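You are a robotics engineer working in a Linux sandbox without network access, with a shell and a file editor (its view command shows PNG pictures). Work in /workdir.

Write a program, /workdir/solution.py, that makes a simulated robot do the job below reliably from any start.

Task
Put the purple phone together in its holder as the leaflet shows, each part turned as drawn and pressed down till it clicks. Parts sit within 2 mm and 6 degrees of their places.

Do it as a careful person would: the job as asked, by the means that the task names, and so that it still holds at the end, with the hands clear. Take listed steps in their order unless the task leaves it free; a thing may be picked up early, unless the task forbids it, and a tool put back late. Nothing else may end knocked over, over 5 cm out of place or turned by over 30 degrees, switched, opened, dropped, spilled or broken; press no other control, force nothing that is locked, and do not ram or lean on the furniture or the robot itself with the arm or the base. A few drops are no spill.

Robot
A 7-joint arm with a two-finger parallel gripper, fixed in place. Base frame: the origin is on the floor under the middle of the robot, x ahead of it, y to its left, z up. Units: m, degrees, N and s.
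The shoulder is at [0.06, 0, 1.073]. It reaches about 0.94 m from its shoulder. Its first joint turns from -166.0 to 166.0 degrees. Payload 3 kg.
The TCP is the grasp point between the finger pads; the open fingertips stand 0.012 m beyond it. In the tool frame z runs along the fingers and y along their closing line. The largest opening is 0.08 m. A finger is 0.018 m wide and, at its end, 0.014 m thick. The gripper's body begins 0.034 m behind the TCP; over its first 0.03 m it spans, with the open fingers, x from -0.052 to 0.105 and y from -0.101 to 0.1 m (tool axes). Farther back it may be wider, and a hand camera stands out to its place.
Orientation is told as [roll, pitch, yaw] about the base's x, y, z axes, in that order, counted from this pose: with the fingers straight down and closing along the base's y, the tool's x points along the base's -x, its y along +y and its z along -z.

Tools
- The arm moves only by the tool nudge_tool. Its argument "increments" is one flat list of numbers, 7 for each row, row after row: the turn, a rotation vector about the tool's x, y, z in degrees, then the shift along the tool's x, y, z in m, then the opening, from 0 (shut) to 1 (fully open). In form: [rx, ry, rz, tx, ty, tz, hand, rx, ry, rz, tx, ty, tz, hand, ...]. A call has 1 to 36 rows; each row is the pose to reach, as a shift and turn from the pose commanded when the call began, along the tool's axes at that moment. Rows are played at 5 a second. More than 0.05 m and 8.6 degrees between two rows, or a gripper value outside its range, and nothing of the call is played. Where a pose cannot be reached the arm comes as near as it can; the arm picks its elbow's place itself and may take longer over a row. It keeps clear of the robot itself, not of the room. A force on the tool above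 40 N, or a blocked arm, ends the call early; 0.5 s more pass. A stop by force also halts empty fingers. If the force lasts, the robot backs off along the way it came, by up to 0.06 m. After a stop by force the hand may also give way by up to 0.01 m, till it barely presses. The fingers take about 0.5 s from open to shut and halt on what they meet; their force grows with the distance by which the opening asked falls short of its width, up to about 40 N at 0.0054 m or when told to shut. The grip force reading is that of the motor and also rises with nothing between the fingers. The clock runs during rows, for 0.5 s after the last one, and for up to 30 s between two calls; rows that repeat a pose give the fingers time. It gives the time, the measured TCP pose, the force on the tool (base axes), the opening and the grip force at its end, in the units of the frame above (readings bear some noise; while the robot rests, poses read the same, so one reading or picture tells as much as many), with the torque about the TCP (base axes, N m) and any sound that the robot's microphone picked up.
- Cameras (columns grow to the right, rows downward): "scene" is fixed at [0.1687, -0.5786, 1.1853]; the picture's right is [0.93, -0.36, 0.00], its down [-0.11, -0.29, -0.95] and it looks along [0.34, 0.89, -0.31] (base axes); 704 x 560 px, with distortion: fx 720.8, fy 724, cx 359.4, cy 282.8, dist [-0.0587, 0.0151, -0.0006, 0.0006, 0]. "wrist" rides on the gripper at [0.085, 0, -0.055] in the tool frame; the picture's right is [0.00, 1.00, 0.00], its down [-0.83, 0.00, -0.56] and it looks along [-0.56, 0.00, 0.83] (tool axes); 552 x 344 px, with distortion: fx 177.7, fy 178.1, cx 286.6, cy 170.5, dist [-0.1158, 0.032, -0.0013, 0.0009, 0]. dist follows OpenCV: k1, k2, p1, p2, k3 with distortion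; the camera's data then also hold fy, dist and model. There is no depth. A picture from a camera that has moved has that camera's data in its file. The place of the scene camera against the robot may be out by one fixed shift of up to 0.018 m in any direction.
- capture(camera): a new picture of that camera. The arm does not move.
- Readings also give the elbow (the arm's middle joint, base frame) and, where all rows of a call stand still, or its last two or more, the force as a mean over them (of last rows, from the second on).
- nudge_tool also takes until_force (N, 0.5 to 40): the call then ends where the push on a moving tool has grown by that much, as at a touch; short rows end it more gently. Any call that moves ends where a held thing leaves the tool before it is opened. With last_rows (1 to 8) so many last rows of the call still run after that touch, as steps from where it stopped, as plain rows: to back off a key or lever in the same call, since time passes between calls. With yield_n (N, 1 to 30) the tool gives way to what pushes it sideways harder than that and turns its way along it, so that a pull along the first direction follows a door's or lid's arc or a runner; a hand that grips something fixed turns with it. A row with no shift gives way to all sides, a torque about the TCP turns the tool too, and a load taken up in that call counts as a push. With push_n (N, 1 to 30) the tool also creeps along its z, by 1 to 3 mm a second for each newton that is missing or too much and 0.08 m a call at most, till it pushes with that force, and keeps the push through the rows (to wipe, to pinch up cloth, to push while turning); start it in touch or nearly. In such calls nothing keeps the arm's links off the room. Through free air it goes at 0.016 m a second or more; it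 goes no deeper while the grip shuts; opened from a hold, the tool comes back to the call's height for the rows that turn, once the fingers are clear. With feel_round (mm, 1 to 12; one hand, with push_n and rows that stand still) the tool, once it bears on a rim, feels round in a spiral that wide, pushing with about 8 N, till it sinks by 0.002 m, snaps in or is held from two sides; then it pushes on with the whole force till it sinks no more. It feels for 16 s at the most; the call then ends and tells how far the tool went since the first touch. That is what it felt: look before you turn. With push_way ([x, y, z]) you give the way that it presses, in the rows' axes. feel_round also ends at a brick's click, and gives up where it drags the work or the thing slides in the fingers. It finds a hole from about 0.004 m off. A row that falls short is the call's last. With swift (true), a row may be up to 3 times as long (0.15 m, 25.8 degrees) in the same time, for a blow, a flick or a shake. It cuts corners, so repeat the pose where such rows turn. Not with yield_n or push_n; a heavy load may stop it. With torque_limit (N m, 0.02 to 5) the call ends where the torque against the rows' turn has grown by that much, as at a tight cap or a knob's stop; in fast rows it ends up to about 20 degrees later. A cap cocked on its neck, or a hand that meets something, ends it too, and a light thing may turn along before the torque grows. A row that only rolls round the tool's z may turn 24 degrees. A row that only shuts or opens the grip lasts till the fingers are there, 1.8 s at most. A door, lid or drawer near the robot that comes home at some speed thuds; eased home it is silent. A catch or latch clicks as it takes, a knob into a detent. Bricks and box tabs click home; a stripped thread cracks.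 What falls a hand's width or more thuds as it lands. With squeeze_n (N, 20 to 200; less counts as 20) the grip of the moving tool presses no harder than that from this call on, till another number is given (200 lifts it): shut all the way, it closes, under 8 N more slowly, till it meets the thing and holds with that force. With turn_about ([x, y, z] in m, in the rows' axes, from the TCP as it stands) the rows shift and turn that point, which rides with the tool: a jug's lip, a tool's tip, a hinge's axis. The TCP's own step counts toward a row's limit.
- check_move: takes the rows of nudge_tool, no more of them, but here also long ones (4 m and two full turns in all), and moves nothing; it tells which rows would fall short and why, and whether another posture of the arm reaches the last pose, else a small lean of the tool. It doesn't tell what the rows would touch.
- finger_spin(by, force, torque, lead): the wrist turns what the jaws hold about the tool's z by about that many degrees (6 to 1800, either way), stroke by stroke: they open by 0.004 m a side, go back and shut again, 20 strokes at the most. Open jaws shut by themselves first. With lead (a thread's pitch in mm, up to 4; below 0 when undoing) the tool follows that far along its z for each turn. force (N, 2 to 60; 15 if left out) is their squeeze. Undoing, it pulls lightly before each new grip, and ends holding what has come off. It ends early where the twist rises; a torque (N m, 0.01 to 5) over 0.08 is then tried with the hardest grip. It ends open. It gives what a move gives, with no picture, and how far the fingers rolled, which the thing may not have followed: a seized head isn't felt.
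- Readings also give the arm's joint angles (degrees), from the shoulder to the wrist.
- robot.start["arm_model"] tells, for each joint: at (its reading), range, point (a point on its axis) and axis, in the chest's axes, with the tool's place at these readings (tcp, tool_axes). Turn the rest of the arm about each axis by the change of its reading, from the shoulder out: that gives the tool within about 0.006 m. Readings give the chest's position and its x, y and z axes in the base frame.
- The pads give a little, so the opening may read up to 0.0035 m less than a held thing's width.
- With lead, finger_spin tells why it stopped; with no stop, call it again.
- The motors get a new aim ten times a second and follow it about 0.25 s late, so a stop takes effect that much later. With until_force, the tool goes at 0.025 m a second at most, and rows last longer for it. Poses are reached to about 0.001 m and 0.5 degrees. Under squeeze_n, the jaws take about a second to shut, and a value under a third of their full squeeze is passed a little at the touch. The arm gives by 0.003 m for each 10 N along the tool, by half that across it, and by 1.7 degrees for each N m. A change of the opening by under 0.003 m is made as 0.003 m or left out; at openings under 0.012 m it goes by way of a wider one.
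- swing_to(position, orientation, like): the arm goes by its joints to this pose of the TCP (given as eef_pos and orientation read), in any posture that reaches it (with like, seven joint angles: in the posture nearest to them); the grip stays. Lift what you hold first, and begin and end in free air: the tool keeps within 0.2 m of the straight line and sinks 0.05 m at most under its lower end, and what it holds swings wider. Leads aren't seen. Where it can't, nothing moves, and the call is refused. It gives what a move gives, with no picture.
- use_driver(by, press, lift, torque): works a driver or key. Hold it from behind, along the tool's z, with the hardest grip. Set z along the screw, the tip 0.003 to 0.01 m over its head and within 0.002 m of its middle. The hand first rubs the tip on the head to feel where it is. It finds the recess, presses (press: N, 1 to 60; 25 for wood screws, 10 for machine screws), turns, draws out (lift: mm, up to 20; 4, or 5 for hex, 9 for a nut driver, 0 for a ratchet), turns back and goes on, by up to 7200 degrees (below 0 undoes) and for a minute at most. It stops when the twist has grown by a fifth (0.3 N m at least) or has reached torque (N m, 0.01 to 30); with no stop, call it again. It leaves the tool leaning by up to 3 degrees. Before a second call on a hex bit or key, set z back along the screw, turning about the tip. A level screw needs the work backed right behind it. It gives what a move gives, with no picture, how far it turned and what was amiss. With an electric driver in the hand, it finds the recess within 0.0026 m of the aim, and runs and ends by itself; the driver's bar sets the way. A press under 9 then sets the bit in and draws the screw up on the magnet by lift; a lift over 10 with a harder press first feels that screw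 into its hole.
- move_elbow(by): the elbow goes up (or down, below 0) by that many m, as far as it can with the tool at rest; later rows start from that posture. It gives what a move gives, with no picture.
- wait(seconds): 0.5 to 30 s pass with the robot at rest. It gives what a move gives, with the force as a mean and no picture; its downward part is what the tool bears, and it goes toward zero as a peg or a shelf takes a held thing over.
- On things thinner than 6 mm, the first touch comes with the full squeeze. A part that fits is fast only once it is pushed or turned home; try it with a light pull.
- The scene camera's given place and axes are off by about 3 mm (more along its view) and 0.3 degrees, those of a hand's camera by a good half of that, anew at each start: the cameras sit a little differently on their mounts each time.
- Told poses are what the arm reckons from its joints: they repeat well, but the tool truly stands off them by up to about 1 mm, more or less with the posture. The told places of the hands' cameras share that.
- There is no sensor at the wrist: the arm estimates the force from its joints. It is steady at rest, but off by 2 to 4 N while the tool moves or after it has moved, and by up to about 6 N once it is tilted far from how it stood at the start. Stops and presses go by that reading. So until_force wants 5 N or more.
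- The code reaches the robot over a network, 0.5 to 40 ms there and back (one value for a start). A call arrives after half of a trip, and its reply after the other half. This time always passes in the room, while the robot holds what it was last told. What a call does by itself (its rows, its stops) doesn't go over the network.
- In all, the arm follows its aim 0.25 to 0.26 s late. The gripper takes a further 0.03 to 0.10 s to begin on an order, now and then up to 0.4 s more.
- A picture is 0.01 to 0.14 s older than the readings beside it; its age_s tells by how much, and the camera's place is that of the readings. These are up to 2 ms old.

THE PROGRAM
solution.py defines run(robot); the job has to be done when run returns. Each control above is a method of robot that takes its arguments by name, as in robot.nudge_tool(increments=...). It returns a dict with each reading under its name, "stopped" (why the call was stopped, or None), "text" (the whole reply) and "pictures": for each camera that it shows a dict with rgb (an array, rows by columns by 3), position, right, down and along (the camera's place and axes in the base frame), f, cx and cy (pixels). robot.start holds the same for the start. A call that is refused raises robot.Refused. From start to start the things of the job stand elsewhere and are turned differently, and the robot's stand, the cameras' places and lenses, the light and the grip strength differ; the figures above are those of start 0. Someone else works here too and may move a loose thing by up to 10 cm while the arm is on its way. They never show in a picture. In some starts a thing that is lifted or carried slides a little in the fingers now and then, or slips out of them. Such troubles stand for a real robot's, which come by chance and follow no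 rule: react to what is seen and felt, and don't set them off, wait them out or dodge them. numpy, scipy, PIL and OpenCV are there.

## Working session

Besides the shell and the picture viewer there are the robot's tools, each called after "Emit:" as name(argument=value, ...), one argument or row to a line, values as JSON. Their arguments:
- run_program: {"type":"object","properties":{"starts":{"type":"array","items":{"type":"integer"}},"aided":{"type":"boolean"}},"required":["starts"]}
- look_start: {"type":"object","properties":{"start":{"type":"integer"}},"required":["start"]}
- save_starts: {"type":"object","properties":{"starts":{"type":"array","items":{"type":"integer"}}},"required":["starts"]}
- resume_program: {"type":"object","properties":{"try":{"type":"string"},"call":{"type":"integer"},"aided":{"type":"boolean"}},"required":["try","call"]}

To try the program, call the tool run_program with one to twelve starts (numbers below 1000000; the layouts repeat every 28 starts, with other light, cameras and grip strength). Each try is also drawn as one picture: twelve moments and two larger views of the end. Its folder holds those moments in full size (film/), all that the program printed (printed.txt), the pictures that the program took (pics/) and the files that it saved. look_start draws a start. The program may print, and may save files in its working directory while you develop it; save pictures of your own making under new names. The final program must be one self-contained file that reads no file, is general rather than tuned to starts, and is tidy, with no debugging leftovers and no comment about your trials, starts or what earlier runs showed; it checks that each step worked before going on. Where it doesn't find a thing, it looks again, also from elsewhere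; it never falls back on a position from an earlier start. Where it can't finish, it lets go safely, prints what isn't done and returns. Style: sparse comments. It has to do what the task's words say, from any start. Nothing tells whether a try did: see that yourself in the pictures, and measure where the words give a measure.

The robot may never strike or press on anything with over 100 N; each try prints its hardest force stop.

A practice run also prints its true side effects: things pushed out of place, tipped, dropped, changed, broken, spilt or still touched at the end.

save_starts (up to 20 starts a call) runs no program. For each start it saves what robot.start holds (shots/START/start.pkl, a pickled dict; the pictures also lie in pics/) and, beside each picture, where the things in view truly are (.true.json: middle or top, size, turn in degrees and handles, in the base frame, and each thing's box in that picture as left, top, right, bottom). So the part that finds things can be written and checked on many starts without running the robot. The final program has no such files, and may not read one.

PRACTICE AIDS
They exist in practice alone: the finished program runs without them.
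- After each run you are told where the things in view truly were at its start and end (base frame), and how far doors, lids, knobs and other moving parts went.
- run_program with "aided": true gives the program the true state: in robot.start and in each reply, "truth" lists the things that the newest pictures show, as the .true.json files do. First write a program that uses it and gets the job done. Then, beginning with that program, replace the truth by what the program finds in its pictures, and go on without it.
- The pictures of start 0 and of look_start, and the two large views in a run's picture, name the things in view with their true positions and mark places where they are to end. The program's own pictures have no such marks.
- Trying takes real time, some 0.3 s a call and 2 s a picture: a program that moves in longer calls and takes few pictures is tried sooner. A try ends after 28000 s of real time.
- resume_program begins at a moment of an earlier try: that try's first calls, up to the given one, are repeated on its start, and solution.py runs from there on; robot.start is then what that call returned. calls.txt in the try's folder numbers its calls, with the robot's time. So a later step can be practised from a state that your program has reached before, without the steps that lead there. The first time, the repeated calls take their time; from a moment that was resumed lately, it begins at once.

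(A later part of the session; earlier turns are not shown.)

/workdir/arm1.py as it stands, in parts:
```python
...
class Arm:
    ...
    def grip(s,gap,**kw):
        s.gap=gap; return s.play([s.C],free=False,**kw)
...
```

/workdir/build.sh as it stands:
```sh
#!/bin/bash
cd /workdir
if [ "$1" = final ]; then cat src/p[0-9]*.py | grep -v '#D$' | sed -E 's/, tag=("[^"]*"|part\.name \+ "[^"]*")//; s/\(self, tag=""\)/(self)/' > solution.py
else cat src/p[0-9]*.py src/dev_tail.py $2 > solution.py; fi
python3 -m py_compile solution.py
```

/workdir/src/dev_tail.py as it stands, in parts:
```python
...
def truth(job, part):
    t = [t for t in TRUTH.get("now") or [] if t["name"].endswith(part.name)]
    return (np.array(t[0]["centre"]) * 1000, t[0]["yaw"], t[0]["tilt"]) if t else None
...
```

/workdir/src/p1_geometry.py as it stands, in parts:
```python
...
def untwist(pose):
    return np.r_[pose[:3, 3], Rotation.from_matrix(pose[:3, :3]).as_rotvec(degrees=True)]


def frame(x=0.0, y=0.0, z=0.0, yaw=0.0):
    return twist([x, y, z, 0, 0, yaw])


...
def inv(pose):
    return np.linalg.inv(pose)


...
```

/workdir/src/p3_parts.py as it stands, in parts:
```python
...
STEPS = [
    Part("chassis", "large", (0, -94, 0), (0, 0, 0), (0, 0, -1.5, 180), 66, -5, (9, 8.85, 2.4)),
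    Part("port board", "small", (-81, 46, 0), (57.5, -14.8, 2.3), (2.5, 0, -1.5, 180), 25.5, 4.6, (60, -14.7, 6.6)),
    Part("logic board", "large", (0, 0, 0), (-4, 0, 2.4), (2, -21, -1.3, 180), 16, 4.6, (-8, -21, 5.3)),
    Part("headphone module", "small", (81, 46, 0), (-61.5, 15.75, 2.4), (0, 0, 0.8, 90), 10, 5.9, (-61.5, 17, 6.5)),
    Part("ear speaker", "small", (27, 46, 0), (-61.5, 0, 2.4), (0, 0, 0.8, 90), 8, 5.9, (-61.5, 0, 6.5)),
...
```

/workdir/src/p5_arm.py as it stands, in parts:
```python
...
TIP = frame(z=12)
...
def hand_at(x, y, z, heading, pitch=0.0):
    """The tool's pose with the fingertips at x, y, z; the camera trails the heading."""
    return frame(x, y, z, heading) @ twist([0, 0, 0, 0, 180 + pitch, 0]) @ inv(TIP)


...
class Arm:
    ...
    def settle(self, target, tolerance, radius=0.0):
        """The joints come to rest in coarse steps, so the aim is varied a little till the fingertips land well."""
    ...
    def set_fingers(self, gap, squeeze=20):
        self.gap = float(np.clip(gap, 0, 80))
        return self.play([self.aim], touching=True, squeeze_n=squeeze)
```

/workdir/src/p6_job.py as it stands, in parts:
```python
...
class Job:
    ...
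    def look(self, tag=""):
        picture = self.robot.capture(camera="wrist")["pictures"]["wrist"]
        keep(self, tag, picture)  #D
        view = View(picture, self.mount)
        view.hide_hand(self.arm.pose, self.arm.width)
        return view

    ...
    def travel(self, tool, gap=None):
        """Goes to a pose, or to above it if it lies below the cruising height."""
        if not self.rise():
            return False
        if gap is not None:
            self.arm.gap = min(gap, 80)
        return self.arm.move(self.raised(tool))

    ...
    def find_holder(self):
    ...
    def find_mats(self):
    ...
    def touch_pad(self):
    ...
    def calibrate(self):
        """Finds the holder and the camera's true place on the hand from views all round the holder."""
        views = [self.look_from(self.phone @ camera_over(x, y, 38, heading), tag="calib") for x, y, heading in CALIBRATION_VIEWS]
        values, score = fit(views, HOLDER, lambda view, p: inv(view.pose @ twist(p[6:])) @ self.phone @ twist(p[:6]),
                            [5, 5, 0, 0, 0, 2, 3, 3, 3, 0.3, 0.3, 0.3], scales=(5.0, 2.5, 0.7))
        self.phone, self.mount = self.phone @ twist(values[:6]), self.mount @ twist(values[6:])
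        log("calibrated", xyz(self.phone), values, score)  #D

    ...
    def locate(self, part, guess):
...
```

Emit:
run_program(
  starts=[4,3,5,6],
  aided=true,
)

```text
start 4: the program ran to its end; ended at 736 s after 661 calls; force stops 0; side effects: none; picture: runs/022_start4/film.png
truly, at the start (base frame, m): phone chassis middle [-0.002, 0.665, 0.755], turned -37.0 degrees; logic board middle [0.054, 0.74, 0.753], turned -37.0 degrees; port board middle [0.342, 0.496, 0.753], turned -57.0 degrees; selfie camera middle [0.371, 0.451, 0.753], turned -57.0 degrees; ear speaker middle [0.4, 0.406, 0.753], turned -57.0 degrees; headphone module middle [0.43, 0.36, 0.753], turned -57.0 degrees; speaker block middle [0.3, 0.469, 0.754], turned -57.0 degrees; coin motor middle [0.329, 0.424, 0.753], turned -57.0 degrees; wide camera middle [0.358, 0.378, 0.753], turned -57.0 degrees; zoom camera middle [0.388, 0.333, 0.753], turned -57.0 degrees; square shield middle [0.256, 0.441, 0.752], turned -57.0 degrees; long shield middle [0.285, 0.395, 0.752], turned -57.0 degrees; micro sim middle [0.315, 0.35, 0.751], turned -57.0 degrees; memory card middle [0.344, 0.305, 0.751], turned -57.0 degrees; link board middle [0.212, 0.412, 0.752], turned -57.0 degrees; pouch battery middle [0.408, 0.507, 0.753], turned -57.0 degrees
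truly, at the end (base frame, m): phone chassis middle [0.222, 0.59, 0.758], turned -45.0 degrees; back shell middle [0.222, 0.59, 0.761], turned -45.0 degrees; camera bezel middle [0.184, 0.613, 0.764], turned -45.0 degrees; small parts rest middle [0.347, 0.403, 0.748], turned -57.0 degrees; large parts rest middle [0.053, 0.739, 0.748], turned -37.0 degrees; phone leaflet middle [0.385, 0.833, 0.873], turned -37.0 degrees
0.   -0.  ] 0.91
 327   refine [ 0.83 -1.19  0.65  0.21] 0.74 [466.87 416.88 752.65 -56.95] None
 328    settle 1 [ 0.03  0.1  -0.6  -0.    0.3   0.15] [-1.38 -2.45  1.81]
 328   closed 6.0 -0.8 35.3
 329   gripped 37.6 36.8 20.0 [-0.09  0.1  -0.6   0.    0.3   0.15] pitch 0.0 505.25 [10.8, 43.4, 33.3, 115.3, -43.0, 34.1, -48.9]
 330   lifted 36.8 [ 0.49 -0.35  0.37  0.  ] 0.79 truth None
 332   held 36.8 [ 0.28 -0.33  0.16  0.  ] 0.52 truth None
 336    settle 5 [ 0.01  0.13  0.05 -0.   -0.1   0.08] [-1.69  0.89  1.04]
 336   release 36.8 [-0.01 -0.13  1.7  -0.08]
 338   placed [-0.29 -0.14  0.19  0.22] 0.35 truth None
 341    >> None snap [] [36.2, 48.2, 38.3, 107.9, -45.5, 40.3, -33.1]
 341   press True 7.9 [(8.7, 3), (8.4, 7), (7.9, 11), (7.1, 15)] [ 0.8  -1.6  14.94] [ 0.46 -0.44]
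 342 back shell
 343   search [ 0.    1.29  0.   -0.  ] 0.74
 345   refine [-0.31  1.16  0.26 -0.14] 0.34 [110.89 817.46 752.26 -36.49] None
 346    settle 1 [-0.09 -0.17 -0.03 -0.1  -0.3   0.01] [-1.7  -3.2  -0.82]
 346   closed 4.8 0.0 0.3
 347   gripped 66 65.6 17.9 [ 0.13 -0.13 -0.23  0.09 -0.3  -0.03] pitch -21.0 691.25 [55.1, 80.4, 48.9, 57.2, -37.1, 48.8, -54.1]
 348   lifted 65.6 [ 0.7  -0.31  0.43  0.  ] 0.15 truth None
 351   held 65.6 [ 2.79 -0.22  1.04 -0.  ] 0.18 truth None
 357    settle 7 [ 0.09 -0.12  0.14  0.02  0.2   0.3 ] [-1.86 -0.95  2.23]
 357   release 65.6 [ 0.08  0.27  1.12 -0.29]
 358   placed [ 2.11 -0.32  0.04 -0.39] 0.13 truth None
 363    >> None snap [] [36.2, 48.0, 39.3, 108.9, -47.1, 39.9, -31.2]
 363   press True 9.5 [(10.3, 1), (10.2, 6), (10.0, 10), (9.8, 16), (9.6, 21), (8.7, 23)] [-1.54 -2.78 23.13] [-0.66  0.39]
 364 camera bezel
 366   search [-1.5 -1.5  0.  -0. ] 0.86
 366   refine [-1.33 -1.42 -0.    0.03] 0.68 [270.96 321.86 752.    32.87] None
 368    settle 6 [-0.37  0.31  0.19  0.1   0.    0.07] [ 0.95 -2.47 -0.46]
 369   closed 5.0 -0.2 0.2
 369   gripped 17 16.0 18.7 [ 0.29 -0.37  0.09  0.    0.1   0.07] pitch 0.0 313.71 [13.6, 24.5, 31.0, 150.9, -59.0, 14.5, -22.5]
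 370   lifted 16.0 [-0.28  0.45 -0.06  0.  ] 0.74 truth None
 372   held 16.0 [-0.58  0.27 -0.12  0.  ] 0.78 truth None
 378    settle 7 [ 0.13 -0.14 -0.2  -0.    0.    0.16] [ 0.16 -1.06 -1.06]
 378   release 16.0 [ 0.14 -0.13  2.19 -0.16]
 379   placed [-0.42  0.17 -0.03 -0.2 ] 0.82 truth None
 383    >> None snap [] [53.0, 43.4, 25.9, 107.3, -30.8, 36.1, 52.8]
 383   press True 11.6 [(12.4, 4), (12.1, 8), (11.9, 14), (10.9, 15)] [ 0.15 -2.34 13.98] [-0.17 -0.48]

start 3: the program ran to its end; ended at 704 s after 648 calls; force stops 3, the hardest at 40 N; side effects: none; picture: runs/022_start3/film.png
truly, at the start (base frame, m): phone chassis middle [0.499, 0.538, 0.755], turned -88.0 degrees; logic board middle [0.593, 0.541, 0.753], turned -88.0 degrees; port board middle [0.621, 0.145, 0.753], turned -97.0 degrees; selfie camera middle [0.615, 0.092, 0.753], turned -97.0 degrees; ear speaker middle [0.609, 0.038, 0.753], turned -97.0 degrees; headphone module middle [0.603, -0.016, 0.753], turned -97.0 degrees; speaker block middle [0.572, 0.151, 0.754], turned -97.0 degrees; coin motor middle [0.565, 0.097, 0.753], turned -97.0 degrees; wide camera middle [0.559, 0.044, 0.753], turned -97.0 degrees; zoom camera middle [0.553, -0.01, 0.753], turned -97.0 degrees; square shield middle [0.52, 0.157, 0.752], turned -97.0 degrees; long shield middle [0.514, 0.103, 0.752], turned -97.0 degrees; micro sim middle [0.508, 0.05, 0.751], turned -97.0 degrees; memory card middle [0.502, -0.004, 0.751], turned -97.0 degrees; link board middle [0.468, 0.163, 0.752], turned -97.0 degrees; pouch battery middle [0.68, 0.112, 0.753], turned -97.0 degrees
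truly, at the end (base frame, m): phone chassis middle [0.625, 0.31, 0.758], turned -90.0 degrees; square shield middle [0.673, 0.348, 0.747], turned -92.0 degrees; back shell middle [0.625, 0.31, 0.761], turned -90.0 degrees; camera bezel middle [0.614, 0.353, 0.764], turned -90.0 degrees; large parts rest middle [0.591, 0.541, 0.748], turned -88.0 degrees; small parts rest middle [0.567, 0.07, 0.748], turned -97.0 degrees; phone leaflet middle [0.909, 0.242, 0.873], turned -105.0 degrees
arging coil
 320   search [-0.7   1.41  0.   -0.  ] 0.89
 321   refine [-0.66  1.04  0.29 -0.02] 0.73 [668.82   3.96 752.09 -96.74] None
 323    settle 3 [ 0.3   0.29  0.2   0.2   0.4  -0.24] [0.68 0.88 0.75]
 323   closed 5.0 -0.8 35.2
 324   gripped 37.6 37.1 19.4 [-0.3   0.01  0.1   0.1   0.2  -0.24] pitch 0.0 531.49 [-25.2, 43.3, 25.0, 110.4, -32.1, 33.5, -62.3]
 325   lifted 37.1 [0.48 0.73 1.01 0.  ] 0.73 truth None
 326   held 37.1 [ 0.48  0.25  1.24 -0.  ] 0.46 truth None
 330    settle 4 [-0.02 -0.21  0.23 -0.1  -0.1  -0.27] [-0.82  0.4   0.98]
 330   release 37.1 [-0.03  0.19  2.2   0.27]
 331   placed [0.06 0.49 0.08 0.39] 0.37 truth None
 334    >> None snap [] [0.0, 48.2, 29.5, 101.0, -34.5, 40.1, -41.6]
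 334   press True 7.9 [(8.6, 2), (8.3, 6), (7.4, 10), (6.8, 13)] [-1.16 -2.53 14.07] [0.35 0.27]
 335 back shell
 337   search [-1.29  1.29  0.   -0.  ] 0.75
 339   refine [-1.42  0.91  0.03  0.08] 0.28 [688.93 544.25 751.83 -87.91] None
 340    settle 1 [ 0.27 -0.08 -0.13  0.14  0.1   0.08] [-0.43 -0.08  0.59]
 340   closed 5.1 0.0 0.1
 341   gripped 66 65.7 17.2 [-0.32 -0.18  0.06 -0.09  0.1   0.13] pitch -24.0 688.8 [11.7, 77.5, 42.1, 59.3, -27.8, 42.0, -52.3]
 342   lifted 65.7 [0.62 0.66 0.78 0.  ] 0.17 truth None
 343   held 65.7 [0.93 0.33 0.29 0.  ] 0.14 truth None
 347    settle 4 [-0.06 -0.05 -0.33 -0.02  0.1   0.18] [ 0.54 -0.74  2.6 ]
 347   release 65.7 [ 0.1   0.13  1.66 -0.15]
 350   placed [ 2.3   0.47  0.01 -0.26] 0.18 truth None
 355    >> None snap [] [-1.0, 48.4, 31.6, 101.9, -37.4, 40.2, -38.7]
 355   press True 9.5 [(10.0, 3), (9.9, 7), (9.7, 11), (9.5, 16), (9.3, 20), (8.4, 24)] [-2.32 -1.23 23.34] [-0.14 -0.06]
 355 camera bezel
 356   search [ 1. -0.  0.  0.] 0.83
 357   refine [ 1.06  0.15 -0.1   0.64] 0.72 [457.42  55.54 751.7   -6.08] None
 358    settle 2 [-0.34  0.16 -0.24 -0.4   0.3   0.22] [0.34 0.37 1.39]
 358   closed 5.0 0.0 0.1
 359   gripped 17 16.1 17.5 [ 0.24 -0.28 -0.14  0.3  -0.4   0.22] pitch 0.0 331.02 [-25.1, 23.3, 23.6, 149.6, -46.1, 13.2, -41.5]
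 359   lifted 16.1 [ 0.59  0.78  0.21 -0.  ] 0.7 truth None
 361   held 16.1 [0.43 0.65 0.38 0.  ] 0.8 truth None
 370    settle 12 [ 0.37  0.09  0.15  0.    0.   -0.24] [0.54 0.16 0.1 ]
 370   release 16.1 [-0.09 -0.37  1.66  0.24]
 371   placed [ 0.15 -0.36 -0.08 -0.1 ] 0.76 truth None
 375    >> None snap [] [17.0, 45.0, 16.4, 100.2, -19.5, 37.4, 44.5]
 375   press True 11.6 [(12.2, 1), (12.0, 6), (11.8, 9), (10.5, 12)] [-0.17  0.07 13.34] [ 0.12 -0.19]

start 5: the program ran to its end; ended at 713 s after 651 calls; force stops 0; side effects: none; picture: runs/022_start5/film.png
truly, at the start (base frame, m): phone chassis middle [0.05, 0.674, 0.755], turned -32.0 degrees; logic board middle [0.099, 0.754, 0.753], turned -32.0 degrees; port board middle [0.353, 0.502, 0.753], turned -45.0 degrees; selfie camera middle [0.391, 0.463, 0.753], turned -45.0 degrees; ear speaker middle [0.428, 0.425, 0.753], turned -45.0 degrees; headphone module middle [0.466, 0.386, 0.753], turned -45.0 degrees; speaker block middle [0.317, 0.467, 0.754], turned -45.0 degrees; coin motor middle [0.355, 0.428, 0.753], turned -45.0 degrees; wide camera middle [0.393, 0.39, 0.753], turned -45.0 degrees; zoom camera middle [0.431, 0.351, 0.753], turned -45.0 degrees; square shield middle [0.28, 0.43, 0.752], turned -45.0 degrees; long shield middle [0.318, 0.392, 0.752], turned -45.0 degrees; micro sim middle [0.356, 0.353, 0.751], turned -45.0 degrees; memory card middle [0.394, 0.315, 0.751], turned -45.0 degrees; link board middle [0.243, 0.394, 0.752], turned -45.0 degrees; pouch battery middle [0.416, 0.526, 0.753], turned -45.0 degrees
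truly, at the end (base frame, m): phone chassis middle [0.258, 0.626, 0.758], turned -45.0 degrees; back shell middle [0.258, 0.626, 0.761], turned -45.0 degrees; camera bezel middle [0.22, 0.649, 0.764], turned -45.0 degrees; large parts rest middle [0.098, 0.752, 0.748], turned -32.0 degrees; small parts rest middle [0.373, 0.414, 0.748], turned -46.0 degrees; phone leaflet middle [0.37, 0.908, 0.873], turned -43.0 degrees
  search [-2.81 -2.81  0.   -0.  ] 0.87
 314   refine [-2.25 -2.67  0.68 -0.46] 0.69 [488.47 448.47 752.48 -45.63] None
 315    settle 1 [-0.07  0.17  0.18 -0.1   0.1   0.07] [ 0.15 -1.11  0.17]
 315   closed 5.1 -0.7 35.2
 316   gripped 37.6 37.1 19.8 [0.05 0.19 0.28 0.1  0.1  0.07] pitch 0.0 542.55 [12.7, 48.4, 34.3, 106.7, -42.7, 38.6, -61.3]
 317   lifted 37.1 [-0.26 -0.43  0.71 -0.  ] 0.77 truth None
 319   held 37.1 [-0.   -0.63  0.33  0.  ] 0.44 truth None
 326    settle 8 [-0.14  0.01  0.32 -0.2  -0.1   0.06] [0.04 0.19 0.12]
 326   release 37.1 [-0.16 -0.05  2.28 -0.06]
 327   placed [-0.27 -0.53  0.04  0.13] 0.34 truth None
 331    >> None snap [] [38.5, 52.9, 36.7, 97.4, -43.0, 44.4, -38.8]
 331   press True 7.9 [(8.8, 1), (8.6, 4), (8.2, 8), (7.0, 12)] [-0.65 -0.83 12.34] [ 0.43 -0.35]
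 332 back shell
 334   search [-0.    5.17  0.    0.  ] 0.75
 335   refine [-0.16  4.62  0.51 -0.11] 0.17 [149.81 834.78 752.31 -31.56] None
 339    settle 10 [ 0.28  0.47 -0.11  0.06  0.3   0.13] [ 0.31 -0.36 -1.91]
 339   closed 5.5 0.1 2.6
 340   gripped 66 65.5 17.6 [-0.45  0.32  0.31  0.    0.3   0.14] pitch -24.0 718.81 [66.3, 87.1, 36.6, 30.5, -15.2, 60.0, -73.9]
 341   lifted 65.5 [-0.3  -0.35  1.64  0.  ] 0.2 truth None
 343   held 65.5 [-1.35 -0.39  0.95  0.  ] 0.11 truth None
 355    settle 10 [-0.1  -0.2  -0.33 -0.06  0.1   0.08] [1.97 0.61 2.96]
 355   release 65.5 [ 0.06  0.22  1.68 -0.05]
 356   placed [ 2.64 -0.55  0.01  0.11] 0.17 truth None
 362    >> None snap [] [56.5, 45.1, 16.9, 100.6, -20.1, 36.8, -50.4]
 362   press True 9.5 [(10.3, 4), (10.2, 8), (10.1, 11), (9.7, 17), (9.6, 20), (8.6, 23)] [-0.98 -3.35 22.9 ] [ 0.06 -0.19]
 363 camera bezel
 364   search [-2.  6.  0.  0.] 0.8
 365   refine [-2.11  5.62  0.66 -1.28] 0.25 [314.29 318.1  752.46  43.56] None
 365    settle 1 [-0.2   0.07  0.6   0.2  -0.   -0.14] [ 0.92 -0.62  0.39]
 365   closed 5.0 -0.1 0.0
 366   gripped 17 16.0 18.9 [ 0.03 -0.22  0.6  -0.1   0.2  -0.14] pitch 0.0 334.97 [36.1, 21.3, 9.9, 151.2, -24.9, 8.4, -63.8]
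 367   lifted 16.0 [-0.39  1.64 -0.24 -0.  ] 0.76 truth None
 368   held 16.0 [ 0.27  3.38 -1.04 -0.  ] 0.84 truth None
 372    settle 3 [ 0.15  0.09  0.22 -0.3   0.    0.07] [-3.58 -2.88 -1.28]
 372   release 16.0 [-0.14 -0.15  2.3  -0.07]
 373   placed [ 0.05  1.02 -0.11  0.06] 0.84 truth None
 377    >> None snap [] [74.0, 44.7, 2.2, 98.1, -2.3, 37.1, 32.0]
 377   press True 11.6 [(12.4, 4), (12.2, 7), (12.0, 12), (11.1, 15)] [-0.15 -1.69 13.63] [-0.4  -0.09]

start 6: the program ran to its end; ended at 758 s after 682 calls; force stops 0; side effects: none; picture: runs/022_start6/film.png
truly, at the start (base frame, m): phone chassis middle [0.02, 0.676, 0.755], turned -45.0 degrees; logic board middle [0.087, 0.742, 0.753], turned -45.0 degrees; port board middle [0.379, 0.507, 0.753], turned -45.0 degrees; selfie camera middle [0.417, 0.469, 0.753], turned -45.0 degrees; ear speaker middle [0.455, 0.431, 0.753], turned -45.0 degrees; headphone module middle [0.494, 0.393, 0.753], turned -45.0 degrees; speaker block middle [0.344, 0.471, 0.754], turned -45.0 degrees; coin motor middle [0.382, 0.433, 0.753], turned -45.0 degrees; wide camera middle [0.42, 0.395, 0.753], turned -45.0 degrees; zoom camera middle [0.459, 0.357, 0.753], turned -45.0 degrees; square shield middle [0.307, 0.434, 0.752], turned -45.0 degrees; long shield middle [0.345, 0.396, 0.752], turned -45.0 degrees; micro sim middle [0.384, 0.358, 0.751], turned -45.0 degrees; memory card middle [0.422, 0.32, 0.751], turned -45.0 degrees; link board middle [0.27, 0.397, 0.752], turned -45.0 degrees; pouch battery middle [0.442, 0.532, 0.753], turned -45.0 degrees
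truly, at the end (base frame, m): phone chassis middle [0.258, 0.626, 0.758], turned -45.0 degrees; back shell middle [0.258, 0.626, 0.761], turned -45.0 degrees; camera bezel middle [0.22, 0.648, 0.764], turned -45.0 degrees; large parts rest middle [0.085, 0.741, 0.748], turned -45.0 degrees; small parts rest middle [0.404, 0.417, 0.748], turned -45.0 degrees; phone leaflet middle [0.438, 0.823, 0.873], turned -46.0 degrees
earch [-0.    1.41  0.    0.  ] 0.9
 343   refine [ 0.04  1.37  0.23 -0.02] 0.73 [518.75 455.78 751.71 -44.76] None
 344    settle 3 [-0.05 -0.54  0.1  -0.5   0.3  -0.05] [ 0.27 -1.07 -0.3 ]
 344   closed 5.6 -0.1 1.7
 345   gripped 37.6 36.7 19.7 [-0.   -0.46  0.09  0.5   0.3  -0.05] pitch 0.0 570.55 [23.8, 47.2, 22.2, 101.1, -27.6, 37.6, -73.4]
 346   lifted 36.7 [0.07 0.83 1.77 0.  ] 0.58 truth None
 349   held 36.7 [-1.3  -0.1   0.54  0.  ] 0.34 truth None
 354    settle 6 [ 0.17 -0.17 -0.07  0.    0.   -0.25] [ 0.09 -0.86  0.78]
 354   release 36.7 [0.17 0.18 2.51 0.25]
 355   placed [-0.14  0.49  0.03  0.37] 0.38 truth None
 358    >> None snap [] [48.4, 48.1, 24.9, 98.6, -29.2, 39.7, -46.1]
 358   press True 7.9 [(9.0, 2), (8.8, 6), (8.1, 9), (7.2, 14)] [ 1.29 -4.47 12.89] [-0.09  0.37]
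 359 back shell
 360   search [-1.29  3.88  0.   -0.  ] 0.75
 362   refine [-1.76  3.08  0.12  0.14] 0.18 [154.75 810.37 751.61 -44.76] None
 362    settle 1 [ 0.26  0.25  0.01 -0.04  0.1  -0.15] [ 0.58 -1.4  -0.73]
 362   closed 5.0 0.2 0.3
 363   gripped 66 65.6 18.0 [-0.27  0.32  0.02 -0.    0.1  -0.16] pitch -15.0 694.13 [62.2, 73.7, 31.7, 56.5, -22.9, 47.9, -50.3]
 364   lifted 65.6 [-0.89  0.13 -0.12 -0.  ] 0.19 truth None
 366   held 65.6 [-1.2   0.31 -0.37 -0.  ] 0.1 truth None
 376    settle 12 [ 0.23 -0.21 -0.48 -0.31  0.3  -0.05] [ 1.07 -1.33  0.58]
 376   release 65.6 [0.41 0.1  1.67 0.13]
 377   placed [ 1.42  0.07 -0.03  0.19] 0.08 truth None
 382    >> None snap [] [48.7, 47.5, 25.6, 99.8, -30.4, 39.0, -44.3]
 382   press True 9.5 [(10.5, 3), (10.3, 7), (10.2, 12), (10.1, 15), (9.8, 19), (8.8, 24)] [-1.47 -3.37 24.17] [-0.35  0.22]
 383 camera bezel
 384   search [ 1.5 -0.   0.   0. ] 0.83
 385   refine [ 1.28 -0.06 -0.33 -0.02] 0.71 [347.49 321.27 751.15  45.24] None
 386    settle 5 [-0.3  -0.03 -0.11 -0.2   0.4   0.04] [ 0.79  0.28 -1.75]
 386   closed 4.9 0.0 0.1
 387   gripped 17 16.2 20.1 [ 0.01 -0.22 -0.12  0.4  -0.2   0.04] pitch 0.0 359.08 [21.1, 24.8, 19.9, 145.4, -37.9, 14.1, -58.8]
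 388   lifted 16.2 [ 0.14  0.83 -0.35  0.  ] 0.75 truth None
 390   held 16.2 [ 0.4   2.41 -0.94  0.  ] 0.84 truth None
 391    settle 2 [ 0.13 -0.19  0.15 -0.4   0.3   0.05] [ 1.68 -0.88  0.16]
 391   release 16.2 [ 0.11 -0.19  1.7  -0.05]
 392   placed [ 0.45  0.5  -0.08 -0.19] 0.73 truth None
 396    >> None snap [] [66.0, 45.5, 11.0, 97.8, -12.9, 37.6, 39.1]
 396   press True 11.6 [(12.5, 2), (12.3, 6), (12.1, 11), (11.2, 12)] [ 0.07 -1.93 11.69] [0.12 0.48]
```

```bash
cd /workdir; python3 summ.py 022
```

```text
== runs/022_start3
calibrated [625.77 309.46 754.6  -90.13] [ 0.91  1.88  0.    0.    0.   -0.17  0.31 -0.13  0.46 -0.32 -0.29  0.1 ] 0.58

phone [-0.    0.17  0.76  0.01] 0.57
chassis    z 0.22 c 0.0/0.3  dw -0.3 f  17 ez 0.10 up [-0.5 -0.6  3.1] t0   held [ 0.1  0.2  2.9]    0 t0   rel  0.1  0.1  1.5 False 31N
port boar  z 0.36 c-0.1/0.8  dw -1.3 f  18 ez 0.10 up [ 0.5  0.2  3.9] t13  held [ 0.4  0.4  4.7]    0 t13  rel  0.4 -0.0  4.1 True 10N
phone [-0.25 -0.02 -0.73  0.19] 0.3
logic boa  z 0.05 c 0.0/0.6  dw -0.9 f  19 ez 0.15 up [-0.1 -0.2  1.2] t0   held [-0.3 -0.1  1.7]   -0 t0   rel -0.3 -0.3  4.0 True 13N
headphone  z-0.09 c 0.1/0.1  dw -0.9 f  19 ez-0.10 up [ 0.1 -0.5  1.5] t3   held [-0.8 -1.6  1.3]    0 t3   rel -0.6  0.4  2.8 True 7N
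ear speak  z 0.80 c 0.1/0.0  dw -1.1 f  26 ez 0.40 up [-0.3  0.2  2.6] t2   held [-0.1 -0.3  2.1]   -1 t3   rel -0.1 -0.0  2.8 True 13N
selfie ca  z-0.15 c-0.2/2.6  dw -0.9 f  25 ez-0.50 up [-0.8 -0.7  2.5] t0   held [ 0.2 -0.9  2.4]    0 t0   rel -0.0  0.1  2.8 True 10N
coin moto  z 0.44 c-0.2/2.9  dw -1.2 f  24 ez 0.40 up [ 0.1  0.2  1.5] t10  held [ 0.4 -0.6  2.0]    0 t10  rel  0.2  0.2  2.4 True 6N
speaker b  z 0.25 c 0.0/0.0  dw -0.9 f  19 ez 0.32 up [-0.3  0.2  1.6] t0   held [-0.0  0.2  1.6]    0 t0   rel  0.1 -0.1  3.1 True 7N
square sh  z 0.10 c 0.0/0.0  dw -5.6 f  17 ez 0.41
         >> stopped in row 3: the held thing left the tool; the commanded pose is now the measured one None [] [-14.
           up [-0.6 -0.0 -5.0] t89  held [-0.0  0.3 -4.9]    0 t90 
         >> stopped in row 2: the force on the tool passed its limit at 40 N (the readings are from after the stop);
           rel  0.2 -1.4  1.4
         >> stopped in row 2: the force on the tool passed its limit at 40 N (the readings are from after the stop);
           False -12N
        TROUBLE square shield
zoom came  z 0.43 c-0.3/3.8  dw -0.9 f  18 ez-0.02 up [-0.2 -0.1  3.0] t6   held [ 0.2 -0.2  2.3]   -0 t7   rel -0.2  0.2  3.3 True 11N
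wide came  z 0.45 c 0.0/0.1  dw -0.9 f  18 ez 0.05 up [-0.5 -1.0  1.1] t0   held [-0.3 -0.7  0.6]    0 t0   rel -0.1  0.1  2.6 True 10N
memory ca  z 0.16 c 0.1/0.0  dw -1.1 f  20 ez 0.08 up [ 0.5  0.1 -1.0] t0   held [ 0.1 -0.2 -0.7]   -0 t0   rel -0.1 -0.5  3.7 True 5N
micro sim  z-0.01 c 0.0/0.0  dw -0.9 f  19 ez-0.04 up [ 0.3 -0.0 -0.3] t0   held [ 0.8  0.2 -0.8]    0 t0   rel  0.0  0.1  3.3 True 1N
long shie  z 0.24 c 0.0/0.3  dw -0.9 f  18 ez-0.41 up [-0.4 -0.3 -0.1] t4   held [-0.4 -0.1  0.1]    0 t4   rel -0.2  0.1  2.3 True 8N
link boar  z 0.49 c 0.1/0.1  dw -1.1 f  20 ez 0.14 up [-0.2 -0.8  1.2] t6   held [ 0.2 -0.8  0.9]    0 t5   rel -0.2 -0.1  4.1 True 9N
pouch bat  z-0.01 c-0.8/35.0 dw -0.5 f  20 ez 0.10 up [ 0.3 -0.3  1.0] t0   held [ 0.8  0.2  1.4]    0 t0   rel  0.1 -0.1  3.4 True 16N
antenna c  z 0.12 c 0.1/0.0  dw -0.6 f  18 ez 0.16 rel -0.1  0.1  1.7 True 10N
charging   z 0.29 c-0.8/35.2 dw -0.5 f  19 ez 0.10 rel -0.0  0.2  2.2 True 13N
back shel  z 0.03 c 0.0/0.1  dw -0.3 f  17 ez 0.06 rel  0.1  0.1  1.7 True 24N
camera be  z-0.10 c 0.0/0.1  dw -0.9 f  18 ez-0.14 rel -0.1 -0.4  1.7 True 12N
== runs/022_start4
calibrated [222.48 590.86 754.8  -44.92] [ 0.26  0.99  0.    0.    0.    0.21 -0.89  0.86  0.89 -0.14  0.11 -0.17] 0.59

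phone [-0.14  0.22  0.24 -0.04] 0.62
chassis    z 0.14 c 0.0/0.9  dw -0.4 f  17 ez 0.10 up [ 0.2 -0.2  3.4] t0   held [ 0.5 -0.4  3.3]    0 t0   rel -0.3  0.4  1.4 False 34N
port boar  z 0.06 c-0.3/1.8  dw -1.1 f  18 ez 0.19 up [ 0.5  0.4  2.7] t6   held [ 1.3 -0.2  2.2]    0 t6   rel -0.3 -0.1  4.0 True 11N
phone [ 0.33 -0.34 -0.74  0.44] 0.28
logic boa  z 0.33 c 0.0/0.0  dw -0.8 f  18 ez 0.13 up [ 0.1 -0.6  0.9] t0   held [ 0.2 -0.1  0.7]    1 t0   rel  0.1 -0.1  3.5 True 22N
headphone  z 0.24 c 0.0/0.0  dw -1.2 f  20 ez-0.17 up [-0.4  0.1  3.3] t0   held [ 0.1 -0.4  2.7]   -0 t0   rel  0.1  0.0  2.7 True 11N
ear speak  z 0.53 c 0.0/0.0  dw -0.8 f  18 ez 0.06 up [-0.6  0.2  0.7] t0   held [-0.0 -0.2  0.6]   -0 t0   rel -0.1 -0.1  2.8 True 15N
selfie ca  z 0.65 c-0.2/1.5  dw -1.0 f  23 ez-0.15 up [ 0.1  0.8  1.1] t4   held [-0.1  0.3 -1.1]    0 t3   rel -0.5 -0.4  3.8 True 8N
coin moto  z 0.18 c-0.2/3.1  dw -1.0 f  23 ez 0.28 up [ 0.7 -0.2  1.4] t10  held [ 0.5 -0.5  1.2]    0 t10  rel  0.2 -0.1  2.5 True 5N
speaker b  z 0.30 c 0.0/0.0  dw -0.8 f  19 ez 0.01 up [-0.3 -0.4  2.2] t0   held [ 0.4 -0.3  1.9]   -0 t0   rel -0.2 -0.1  3.2 True 10N
square sh  z 0.09 c 0.2/0.2  dw -1.0 f  18 ez 0.48 up [ 0.2 -0.4  0.0] t4   held [-0.2 -0.1 -0.1]    0 t4   rel -0.1 -0.0  2.7 True 9N
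zoom came  z 0.33 c 0.0/0.0  dw -0.8 f  18 ez-0.39 up [ 0.1 -0.1  1.0] t0   held [ 0.3 -0.7  1.4]    0 t0   rel  0.2 -0.1  1.9 True 8N
wide came  z 0.29 c 0.0/0.1  dw -0.8 f  17 ez-0.26 up [ 0.0  0.0  1.5] t0   held [-0.3  0.3  1.3]    0 t0   rel  0.1 -0.0  2.6 True 8N
memory ca  z 0.45 c 0.2/0.0  dw -1.0 f  20 ez-0.05 up [-0.4  0.1 -0.1] t0   held [ 0.3 -0.6 -1.2]    0 t0   rel -0.1  0.1  3.1 True 3N
micro sim  z 0.55 c 0.0/0.1  dw -0.8 f  18 ez-0.01 up [-0.2 -0.6 -1.3] t0   held [-0.2 -0.6 -1.1]   -0 t0   rel -0.1 -0.1  3.8 True 2N
long shie  z 0.35 c 0.0/0.1  dw -0.8 f  18 ez-0.10 up [-0.1  0.0 -0.4] t0   held [ 0.3 -0.8  0.1]   -0 t0   rel -0.1 -0.1  3.0 True 8N
link boar  z 0.02 c 0.2/0.4  dw -1.4 f  18 ez-0.21 up [-0.6  0.1  1.1] t13  held [-0.1 -0.1  1.7]   -0 t13  rel -0.8  0.1  4.0 True 8N
pouch bat  z 0.10
         >> stopped in row 1: the held thing left the tool; the commanded pose is now the measured one None [] [21.3
           c-0.8/35.5 dw -0.8 f  20 ez 0.17 up [-0.2  0.4  0.9] t0   held [ 0.3 -0.6  0.4]    0 t0   rel -0.1  0.3  4.2 True 16N
antenna c  z 0.42 c 0.0/0.4  dw -0.8 f  19 ez-0.11 rel  0.4  0.1  1.3 True 11N
charging   z 0.65 c-0.8/35.3 dw -0.8 f  20 ez-0.60 rel -0.0 -0.1  1.7 True 15N
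back shel  z 0.26 c 0.0/0.3  dw -0.4 f  18 ez-0.23 rel  0.1  0.3  1.1 True 23N
camera be  z-0.00 c-0.2/0.2  dw -1.0 f  19 ez 0.09 rel  0.1 -0.1  2.2 True 15N
== runs/022_start5
calibrated [257.92 625.26 754.6  -44.79] [ 1.44  1.01  0.    0.    0.    0.12 -1.29  0.18 -0.55 -0.05  0.12 -0.38] 0.53

phone [-0.1   0.11  0.61  0.02] 0.52
chassis    z 0.25 c 0.1/0.4  dw -0.5 f  17 ez-0.00 up [-0.1 -0.4  2.9] t0   held [ 0.1  0.4  3.1]   -0 t0   rel  0.0 -0.1  1.3 False 37N
port boar  z 0.50 c 0.1/0.4  dw -0.7 f  18 ez 0.50 up [-0.8 -0.0  1.4] t1   held [-0.4  0.8  2.1]   -0 t1   rel -0.1  0.2  4.1 True 8N
phone [-0.07  0.11 -0.14  0.45] 0.29
logic boa  z 0.33 c 0.0/0.3  dw -0.9 f  18 ez 0.06 up [-0.9  0.2  0.9] t0   held [-0.4  0.5  1.7]    1 t0   rel -0.0  0.1  3.3 True 19N
headphone  z 0.77 c-0.1/0.8  dw -1.0 f  19 ez 0.25 up [ 0.1  0.3  0.9] t1   held [ 0.3  0.4  1.0]   -0 t1   rel  0.1 -0.3  2.8 True 8N
ear speak  z 0.13 c-0.1/0.5  dw -1.2 f  26 ez 0.03 up [ 0.1 -0.5  2.3] t3   held [-0.3  0.2  1.8]    0 t3   rel -0.2  0.1  3.0 True 9N
selfie ca  z 0.43 c-0.2/2.9  dw -1.1 f  25 ez 0.28 up [ 0.4 -0.1  1.4] t0   held [ 0.8 -0.2  0.5]   -0 t0   rel -0.2  0.2  3.9 True 16N
coin moto  z 0.38 c-0.2/3.1  dw -1.1 f  24 ez-0.12 up [-0.5  0.3  2.8] t16  held [-0.1  0.1  2.8]   -1 t16  rel -0.2 -0.1  2.2 True 0N
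speaker b  z-0.20 c 0.0/0.0  dw -0.9 f  18 ez-0.35 up [ 0.3 -0.1  1.8] t0   held [ 0.2 -0.2  1.6]    0 t0   rel -0.0  0.2  2.3 True 6N
square sh  z-0.40 c 0.1/0.4  dw -1.2 f  17 ez-0.17 up [-0.0  0.5  1.6] t10  held [ 0.1 -0.2  1.2]   -0 t10  rel -0.1  0.0  2.2 True 8N
zoom came  z 0.27 c 0.1/0.5  dw -0.8 f  19 ez-0.10 up [-0.4 -0.4  1.1] t1   held [ 0.2  0.3  0.7]   -0 t1   rel  0.1 -0.0  2.9 True 11N
wide came  z 0.06 c 0.1/0.0  dw -0.8 f  17 ez-0.37 up [-0.2 -0.3  1.6] t0   held [ 0.1  0.6  1.6]   -0 t0   rel  0.2 -0.1  2.0 True 12N
memory ca  z 0.10 c 0.0/0.1  dw -1.1 f  19 ez 0.42 up [-0.3  0.2 -0.4] t0   held [-0.3 -0.3 -0.8]   -0 t0   rel  0.2  0.1  4.0 True 6N
micro sim  z-0.76 c 0.1/0.1  dw -1.0 f  18 ez 0.20 up [-0.5  0.1 -0.7] t0   held [ 2.1  0.2 -0.8]   -0 t0   rel -0.0  0.1  3.2 True 4N
long shie  z-0.04 c 0.1/0.0  dw -1.0 f  18 ez-0.02 up [-0.4 -0.3  0.4] t0   held [-0.1 -0.0 -0.3]   -0 t0   rel  0.1 -0.1  2.5 True 8N
link boar  z 0.00 c-0.1/0.1  dw-13.4 f  20 ez-0.44 up [ 0.5  0.6 -0.9] t91  held [ 0.7  0.3 -1.7]  175 t90  rel -0.2 -0.2  3.0 False 34N
        TROUBLE link board
pouch bat  z 0.23
         >> stopped in row 1: the held thing left the tool; the commanded pose is now the measured one None [] [22.9
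           c-0.9/35.0 dw -0.5 f  20 ez-0.32 up [-0.2  0.3  1.4] t0   held [-0.5 -0.1  1.5]   -0 t0   rel  0.1  0.1  3.3 True 17N
antenna c  z-0.10 c 0.0/0.1  dw -0.7 f  19 ez 0.46 rel  0.2 -0.0  1.5 True 10N
charging   z 0.68 c-0.7/35.2 dw -0.5 f  20 ez 0.28 rel -0.2 -0.1  2.3 True 12N
back shel  z 0.51 c 0.1/2.6  dw -0.5 f  18 ez 0.31 rel  0.1  0.2  1.7 True 23N
camera be  z 0.66 c-0.1/0.0  dw -1.0 f  19 ez 0.60 rel -0.1 -0.1  2.3 True 15N
== runs/022_start6
calibrated [258.55 625.58 754.28 -45.04] [-1.15  0.76  0.    0.    0.   -0.05  0.23  1.18 -4.69  0.21  0.02  0.09] 0.6

phone [0.16 0.2  0.41 0.03] 0.56
chassis    z-0.01 c-0.1/0.3  dw -0.4 f  18 ez-0.12 up [-0.6  0.3  3.5] t0   held [-0.3 -0.5  3.5]    0 t0   rel  0.1  0.1  0.9 False 36N
port boar  z 0.35 c-0.1/1.6  dw -0.7 f  18 ez 0.20 up [-1.2 -0.3  2.5] t4   held [-0.8 -0.1  2.3]    1 t4   rel -0.1 -0.1  4.2 True 10N
phone [ 0.12 -0.02 -0.35 -0.18] 0.24
logic boa  z 0.13 c-0.1/0.3  dw -0.9 f  19 ez 0.54 up [-0.2 -0.1  0.6] t0   held [-0.1 -0.7  1.9]   -1 t0   rel  0.1 -0.1  4.1 True 18N
headphone  z 0.30 c 0.0/0.2  dw -1.1 f  21 ez 0.33 up [ 0.1 -0.3  2.2] t0   held [ 0.1 -1.1  1.9]    0 t0   rel  0.1 -0.2  2.5 True 9N
ear speak  z-0.05 c 0.1/0.1  dw -1.0 f  22 ez-0.21 up [ 0.0 -0.5  1.1] t0   held [-0.4 -0.7  1.5]   -0 t0   rel  0.1  0.1  2.4 True 9N
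selfie ca  z-1.15 c-0.1/2.9  dw -0.9 f  22 ez 0.18 up [ 0.0 -1.6  2.4] t0   held [-0.3 -1.0  1.9]   -0 t0   rel  0.3  0.1  4.0 True 11N
coin moto  z-0.55 c-0.4/1.8  dw -1.2 f  21 ez 0.19 up [ 0.5  0.3  2.5] t5   held [ 0.4 -0.1  1.5]   -3 t5   rel -0.1 -0.2  2.6 True 6N
speaker b  z-0.41 c-0.1/0.1  dw -0.9 f  19 ez-0.34 up [ 0.1 -0.1  1.9] t0   held [-0.5 -0.2  1.9]   -0 t0   rel  0.3  0.2  2.6 True 9N
square sh  z-0.66 c-0.1/0.4  dw -0.9 f  19 ez-0.26 up [ 0.5 -0.5  1.0] t0   held [-0.2  0.2  0.7]   -0 t0   rel -0.0  0.0  1.6 True 13N
zoom came  z-0.15 c 0.0/0.1  dw -1.1 f  22 ez 0.08 up [ 0.5 -0.1  1.8] t1   held [ 0.1 -0.5  1.8]    0 t1   rel  0.2 -0.1  2.9 True 9N
wide came  z-0.46 c-0.1/0.0  dw -0.9 f  19 ez-0.17 up [-0.4 -1.1  2.4] t3   held [-0.3 -1.4  2.3]    1 t3   rel -0.3  0.2  2.5 True 11N
memory ca  z-0.08 c 0.1/0.0  dw -1.0 f  18 ez-0.44 up [-0.3 -0.3  0.5] t0   held [-0.3  0.5  0.9]    0 t0   rel -0.1  0.2  3.5 True 0N
micro sim  z-0.46 c-0.1/0.1  dw -1.2 f  20 ez-0.17 up [ 0.2  0.1  0.7] t0   held [-0.3  0.1 -0.3]   -0 t0   rel -0.3  0.2  3.9 True 0N
long shie  z-0.05 c-0.1/0.0  dw -0.9 f  19 ez 0.28 up [-0.4 -0.3  0.7] t0   held [-0.6  0.1  0.2]   -0 t0   rel -0.1  0.3  3.0 True 9N
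link boar  z-0.10 c 0.1/0.0  dw -1.2 f  19 ez-0.43 up [-0.0 -1.5  2.7] t13  held [ 0.5 -1.3  2.1]    0 t12  rel  0.1  0.3  3.7 True 14N
pouch bat  z-0.07 c 0.2/2.8  dw -0.6 f  18 ez-0.20 up [-0.5  0.5  1.8] t1   held [-0.4 -0.1  1.8]   -0 t1   rel  0.2  0.0  3.6 True 15N
antenna c  z-0.70 c 0.2/0.1  dw -0.9 f  19 ez 0.48 rel  0.0  0.2  1.5 True 10N
charging   z 0.23 c-0.1/1.7  dw -0.9 f  20 ez 0.09 rel  0.2  0.2  2.5 True 14N
back shel  z 0.12 c 0.2/0.3  dw -0.4 f  18 ez 0.02 rel  0.4  0.1  1.7 True 24N
camera be  z-0.33 c 0.0/0.1  dw -0.8 f  20 ez-0.12 rel  0.1 -0.2  1.7 True 12N
```

```bash
cd /workdir
cat > x6.py <<'EOF'
from dataclasses import replace
def exp(self):
    self.find_holder(); self.touch_pad()
    self.calibrate(); self.find_mats()
    P={p.name:p for p in STEPS}; arm=self.arm; rng=np.random.default_rng(1)
    for name in ("zoom camera","wide camera","selfie camera","ear speaker"):
        part=P[name]; self.locate(part,self.mats["small"]@frame(*part.rest[:2],0,part.rest[2]))
    def tilt(part,tag):
        self.look(tag); t=truth(self,part); return t and t[2]
    for name in ("link board","square shield","long shield","port board"):
        part=P[name]; w=part.width; pose=self.locate(part,self.mats["small"]@frame(*part.rest[:2],0,part.rest[2])); prev=0
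        for k in range(24):
            f=(5.2,3.9,2.4,0.9)[k%4 if k<16 else k%3]
            T=pose@hand_at(*part.grip[:2],-f,part.grip[3]); g=T
            if k==0: self.travel(T,round(w)+5)
            T=T@frame(0,rng.normal(0,.3))
            arm.settle(T,0.4); err=(arm.pose@TIP-T@TIP)[:3,3]; e=untwist(inv(g@TIP)@arm.pose@TIP)
            arm.set_fingers(w-0.2,200); w0=arm.width-w; f0=arm.reply["grip_force"]; t0=tilt(part,"s1")
            arm.set_fingers(0)
            t1=tilt(part,"s2")
            print("TRIAL",name.replace(" ","_"),"f",f,"ez %5.2f dy %5.2f roll %4.1f"%(err[2],e[1]-prev,e[3]),"| w %4.1f F %.1f"%(w0,f0),"tilt",t0,"| w %.1f F"%(arm.width-w),arm.reply["grip_force"],"tilt",t1,flush=True); prev=e[1]
            arm.set_fingers(round(w)+5,200)
            if t1 is None or t1>40: break
Job.run=exp
EOF
./build.sh dev x6.py
```

```text
(no output)
```

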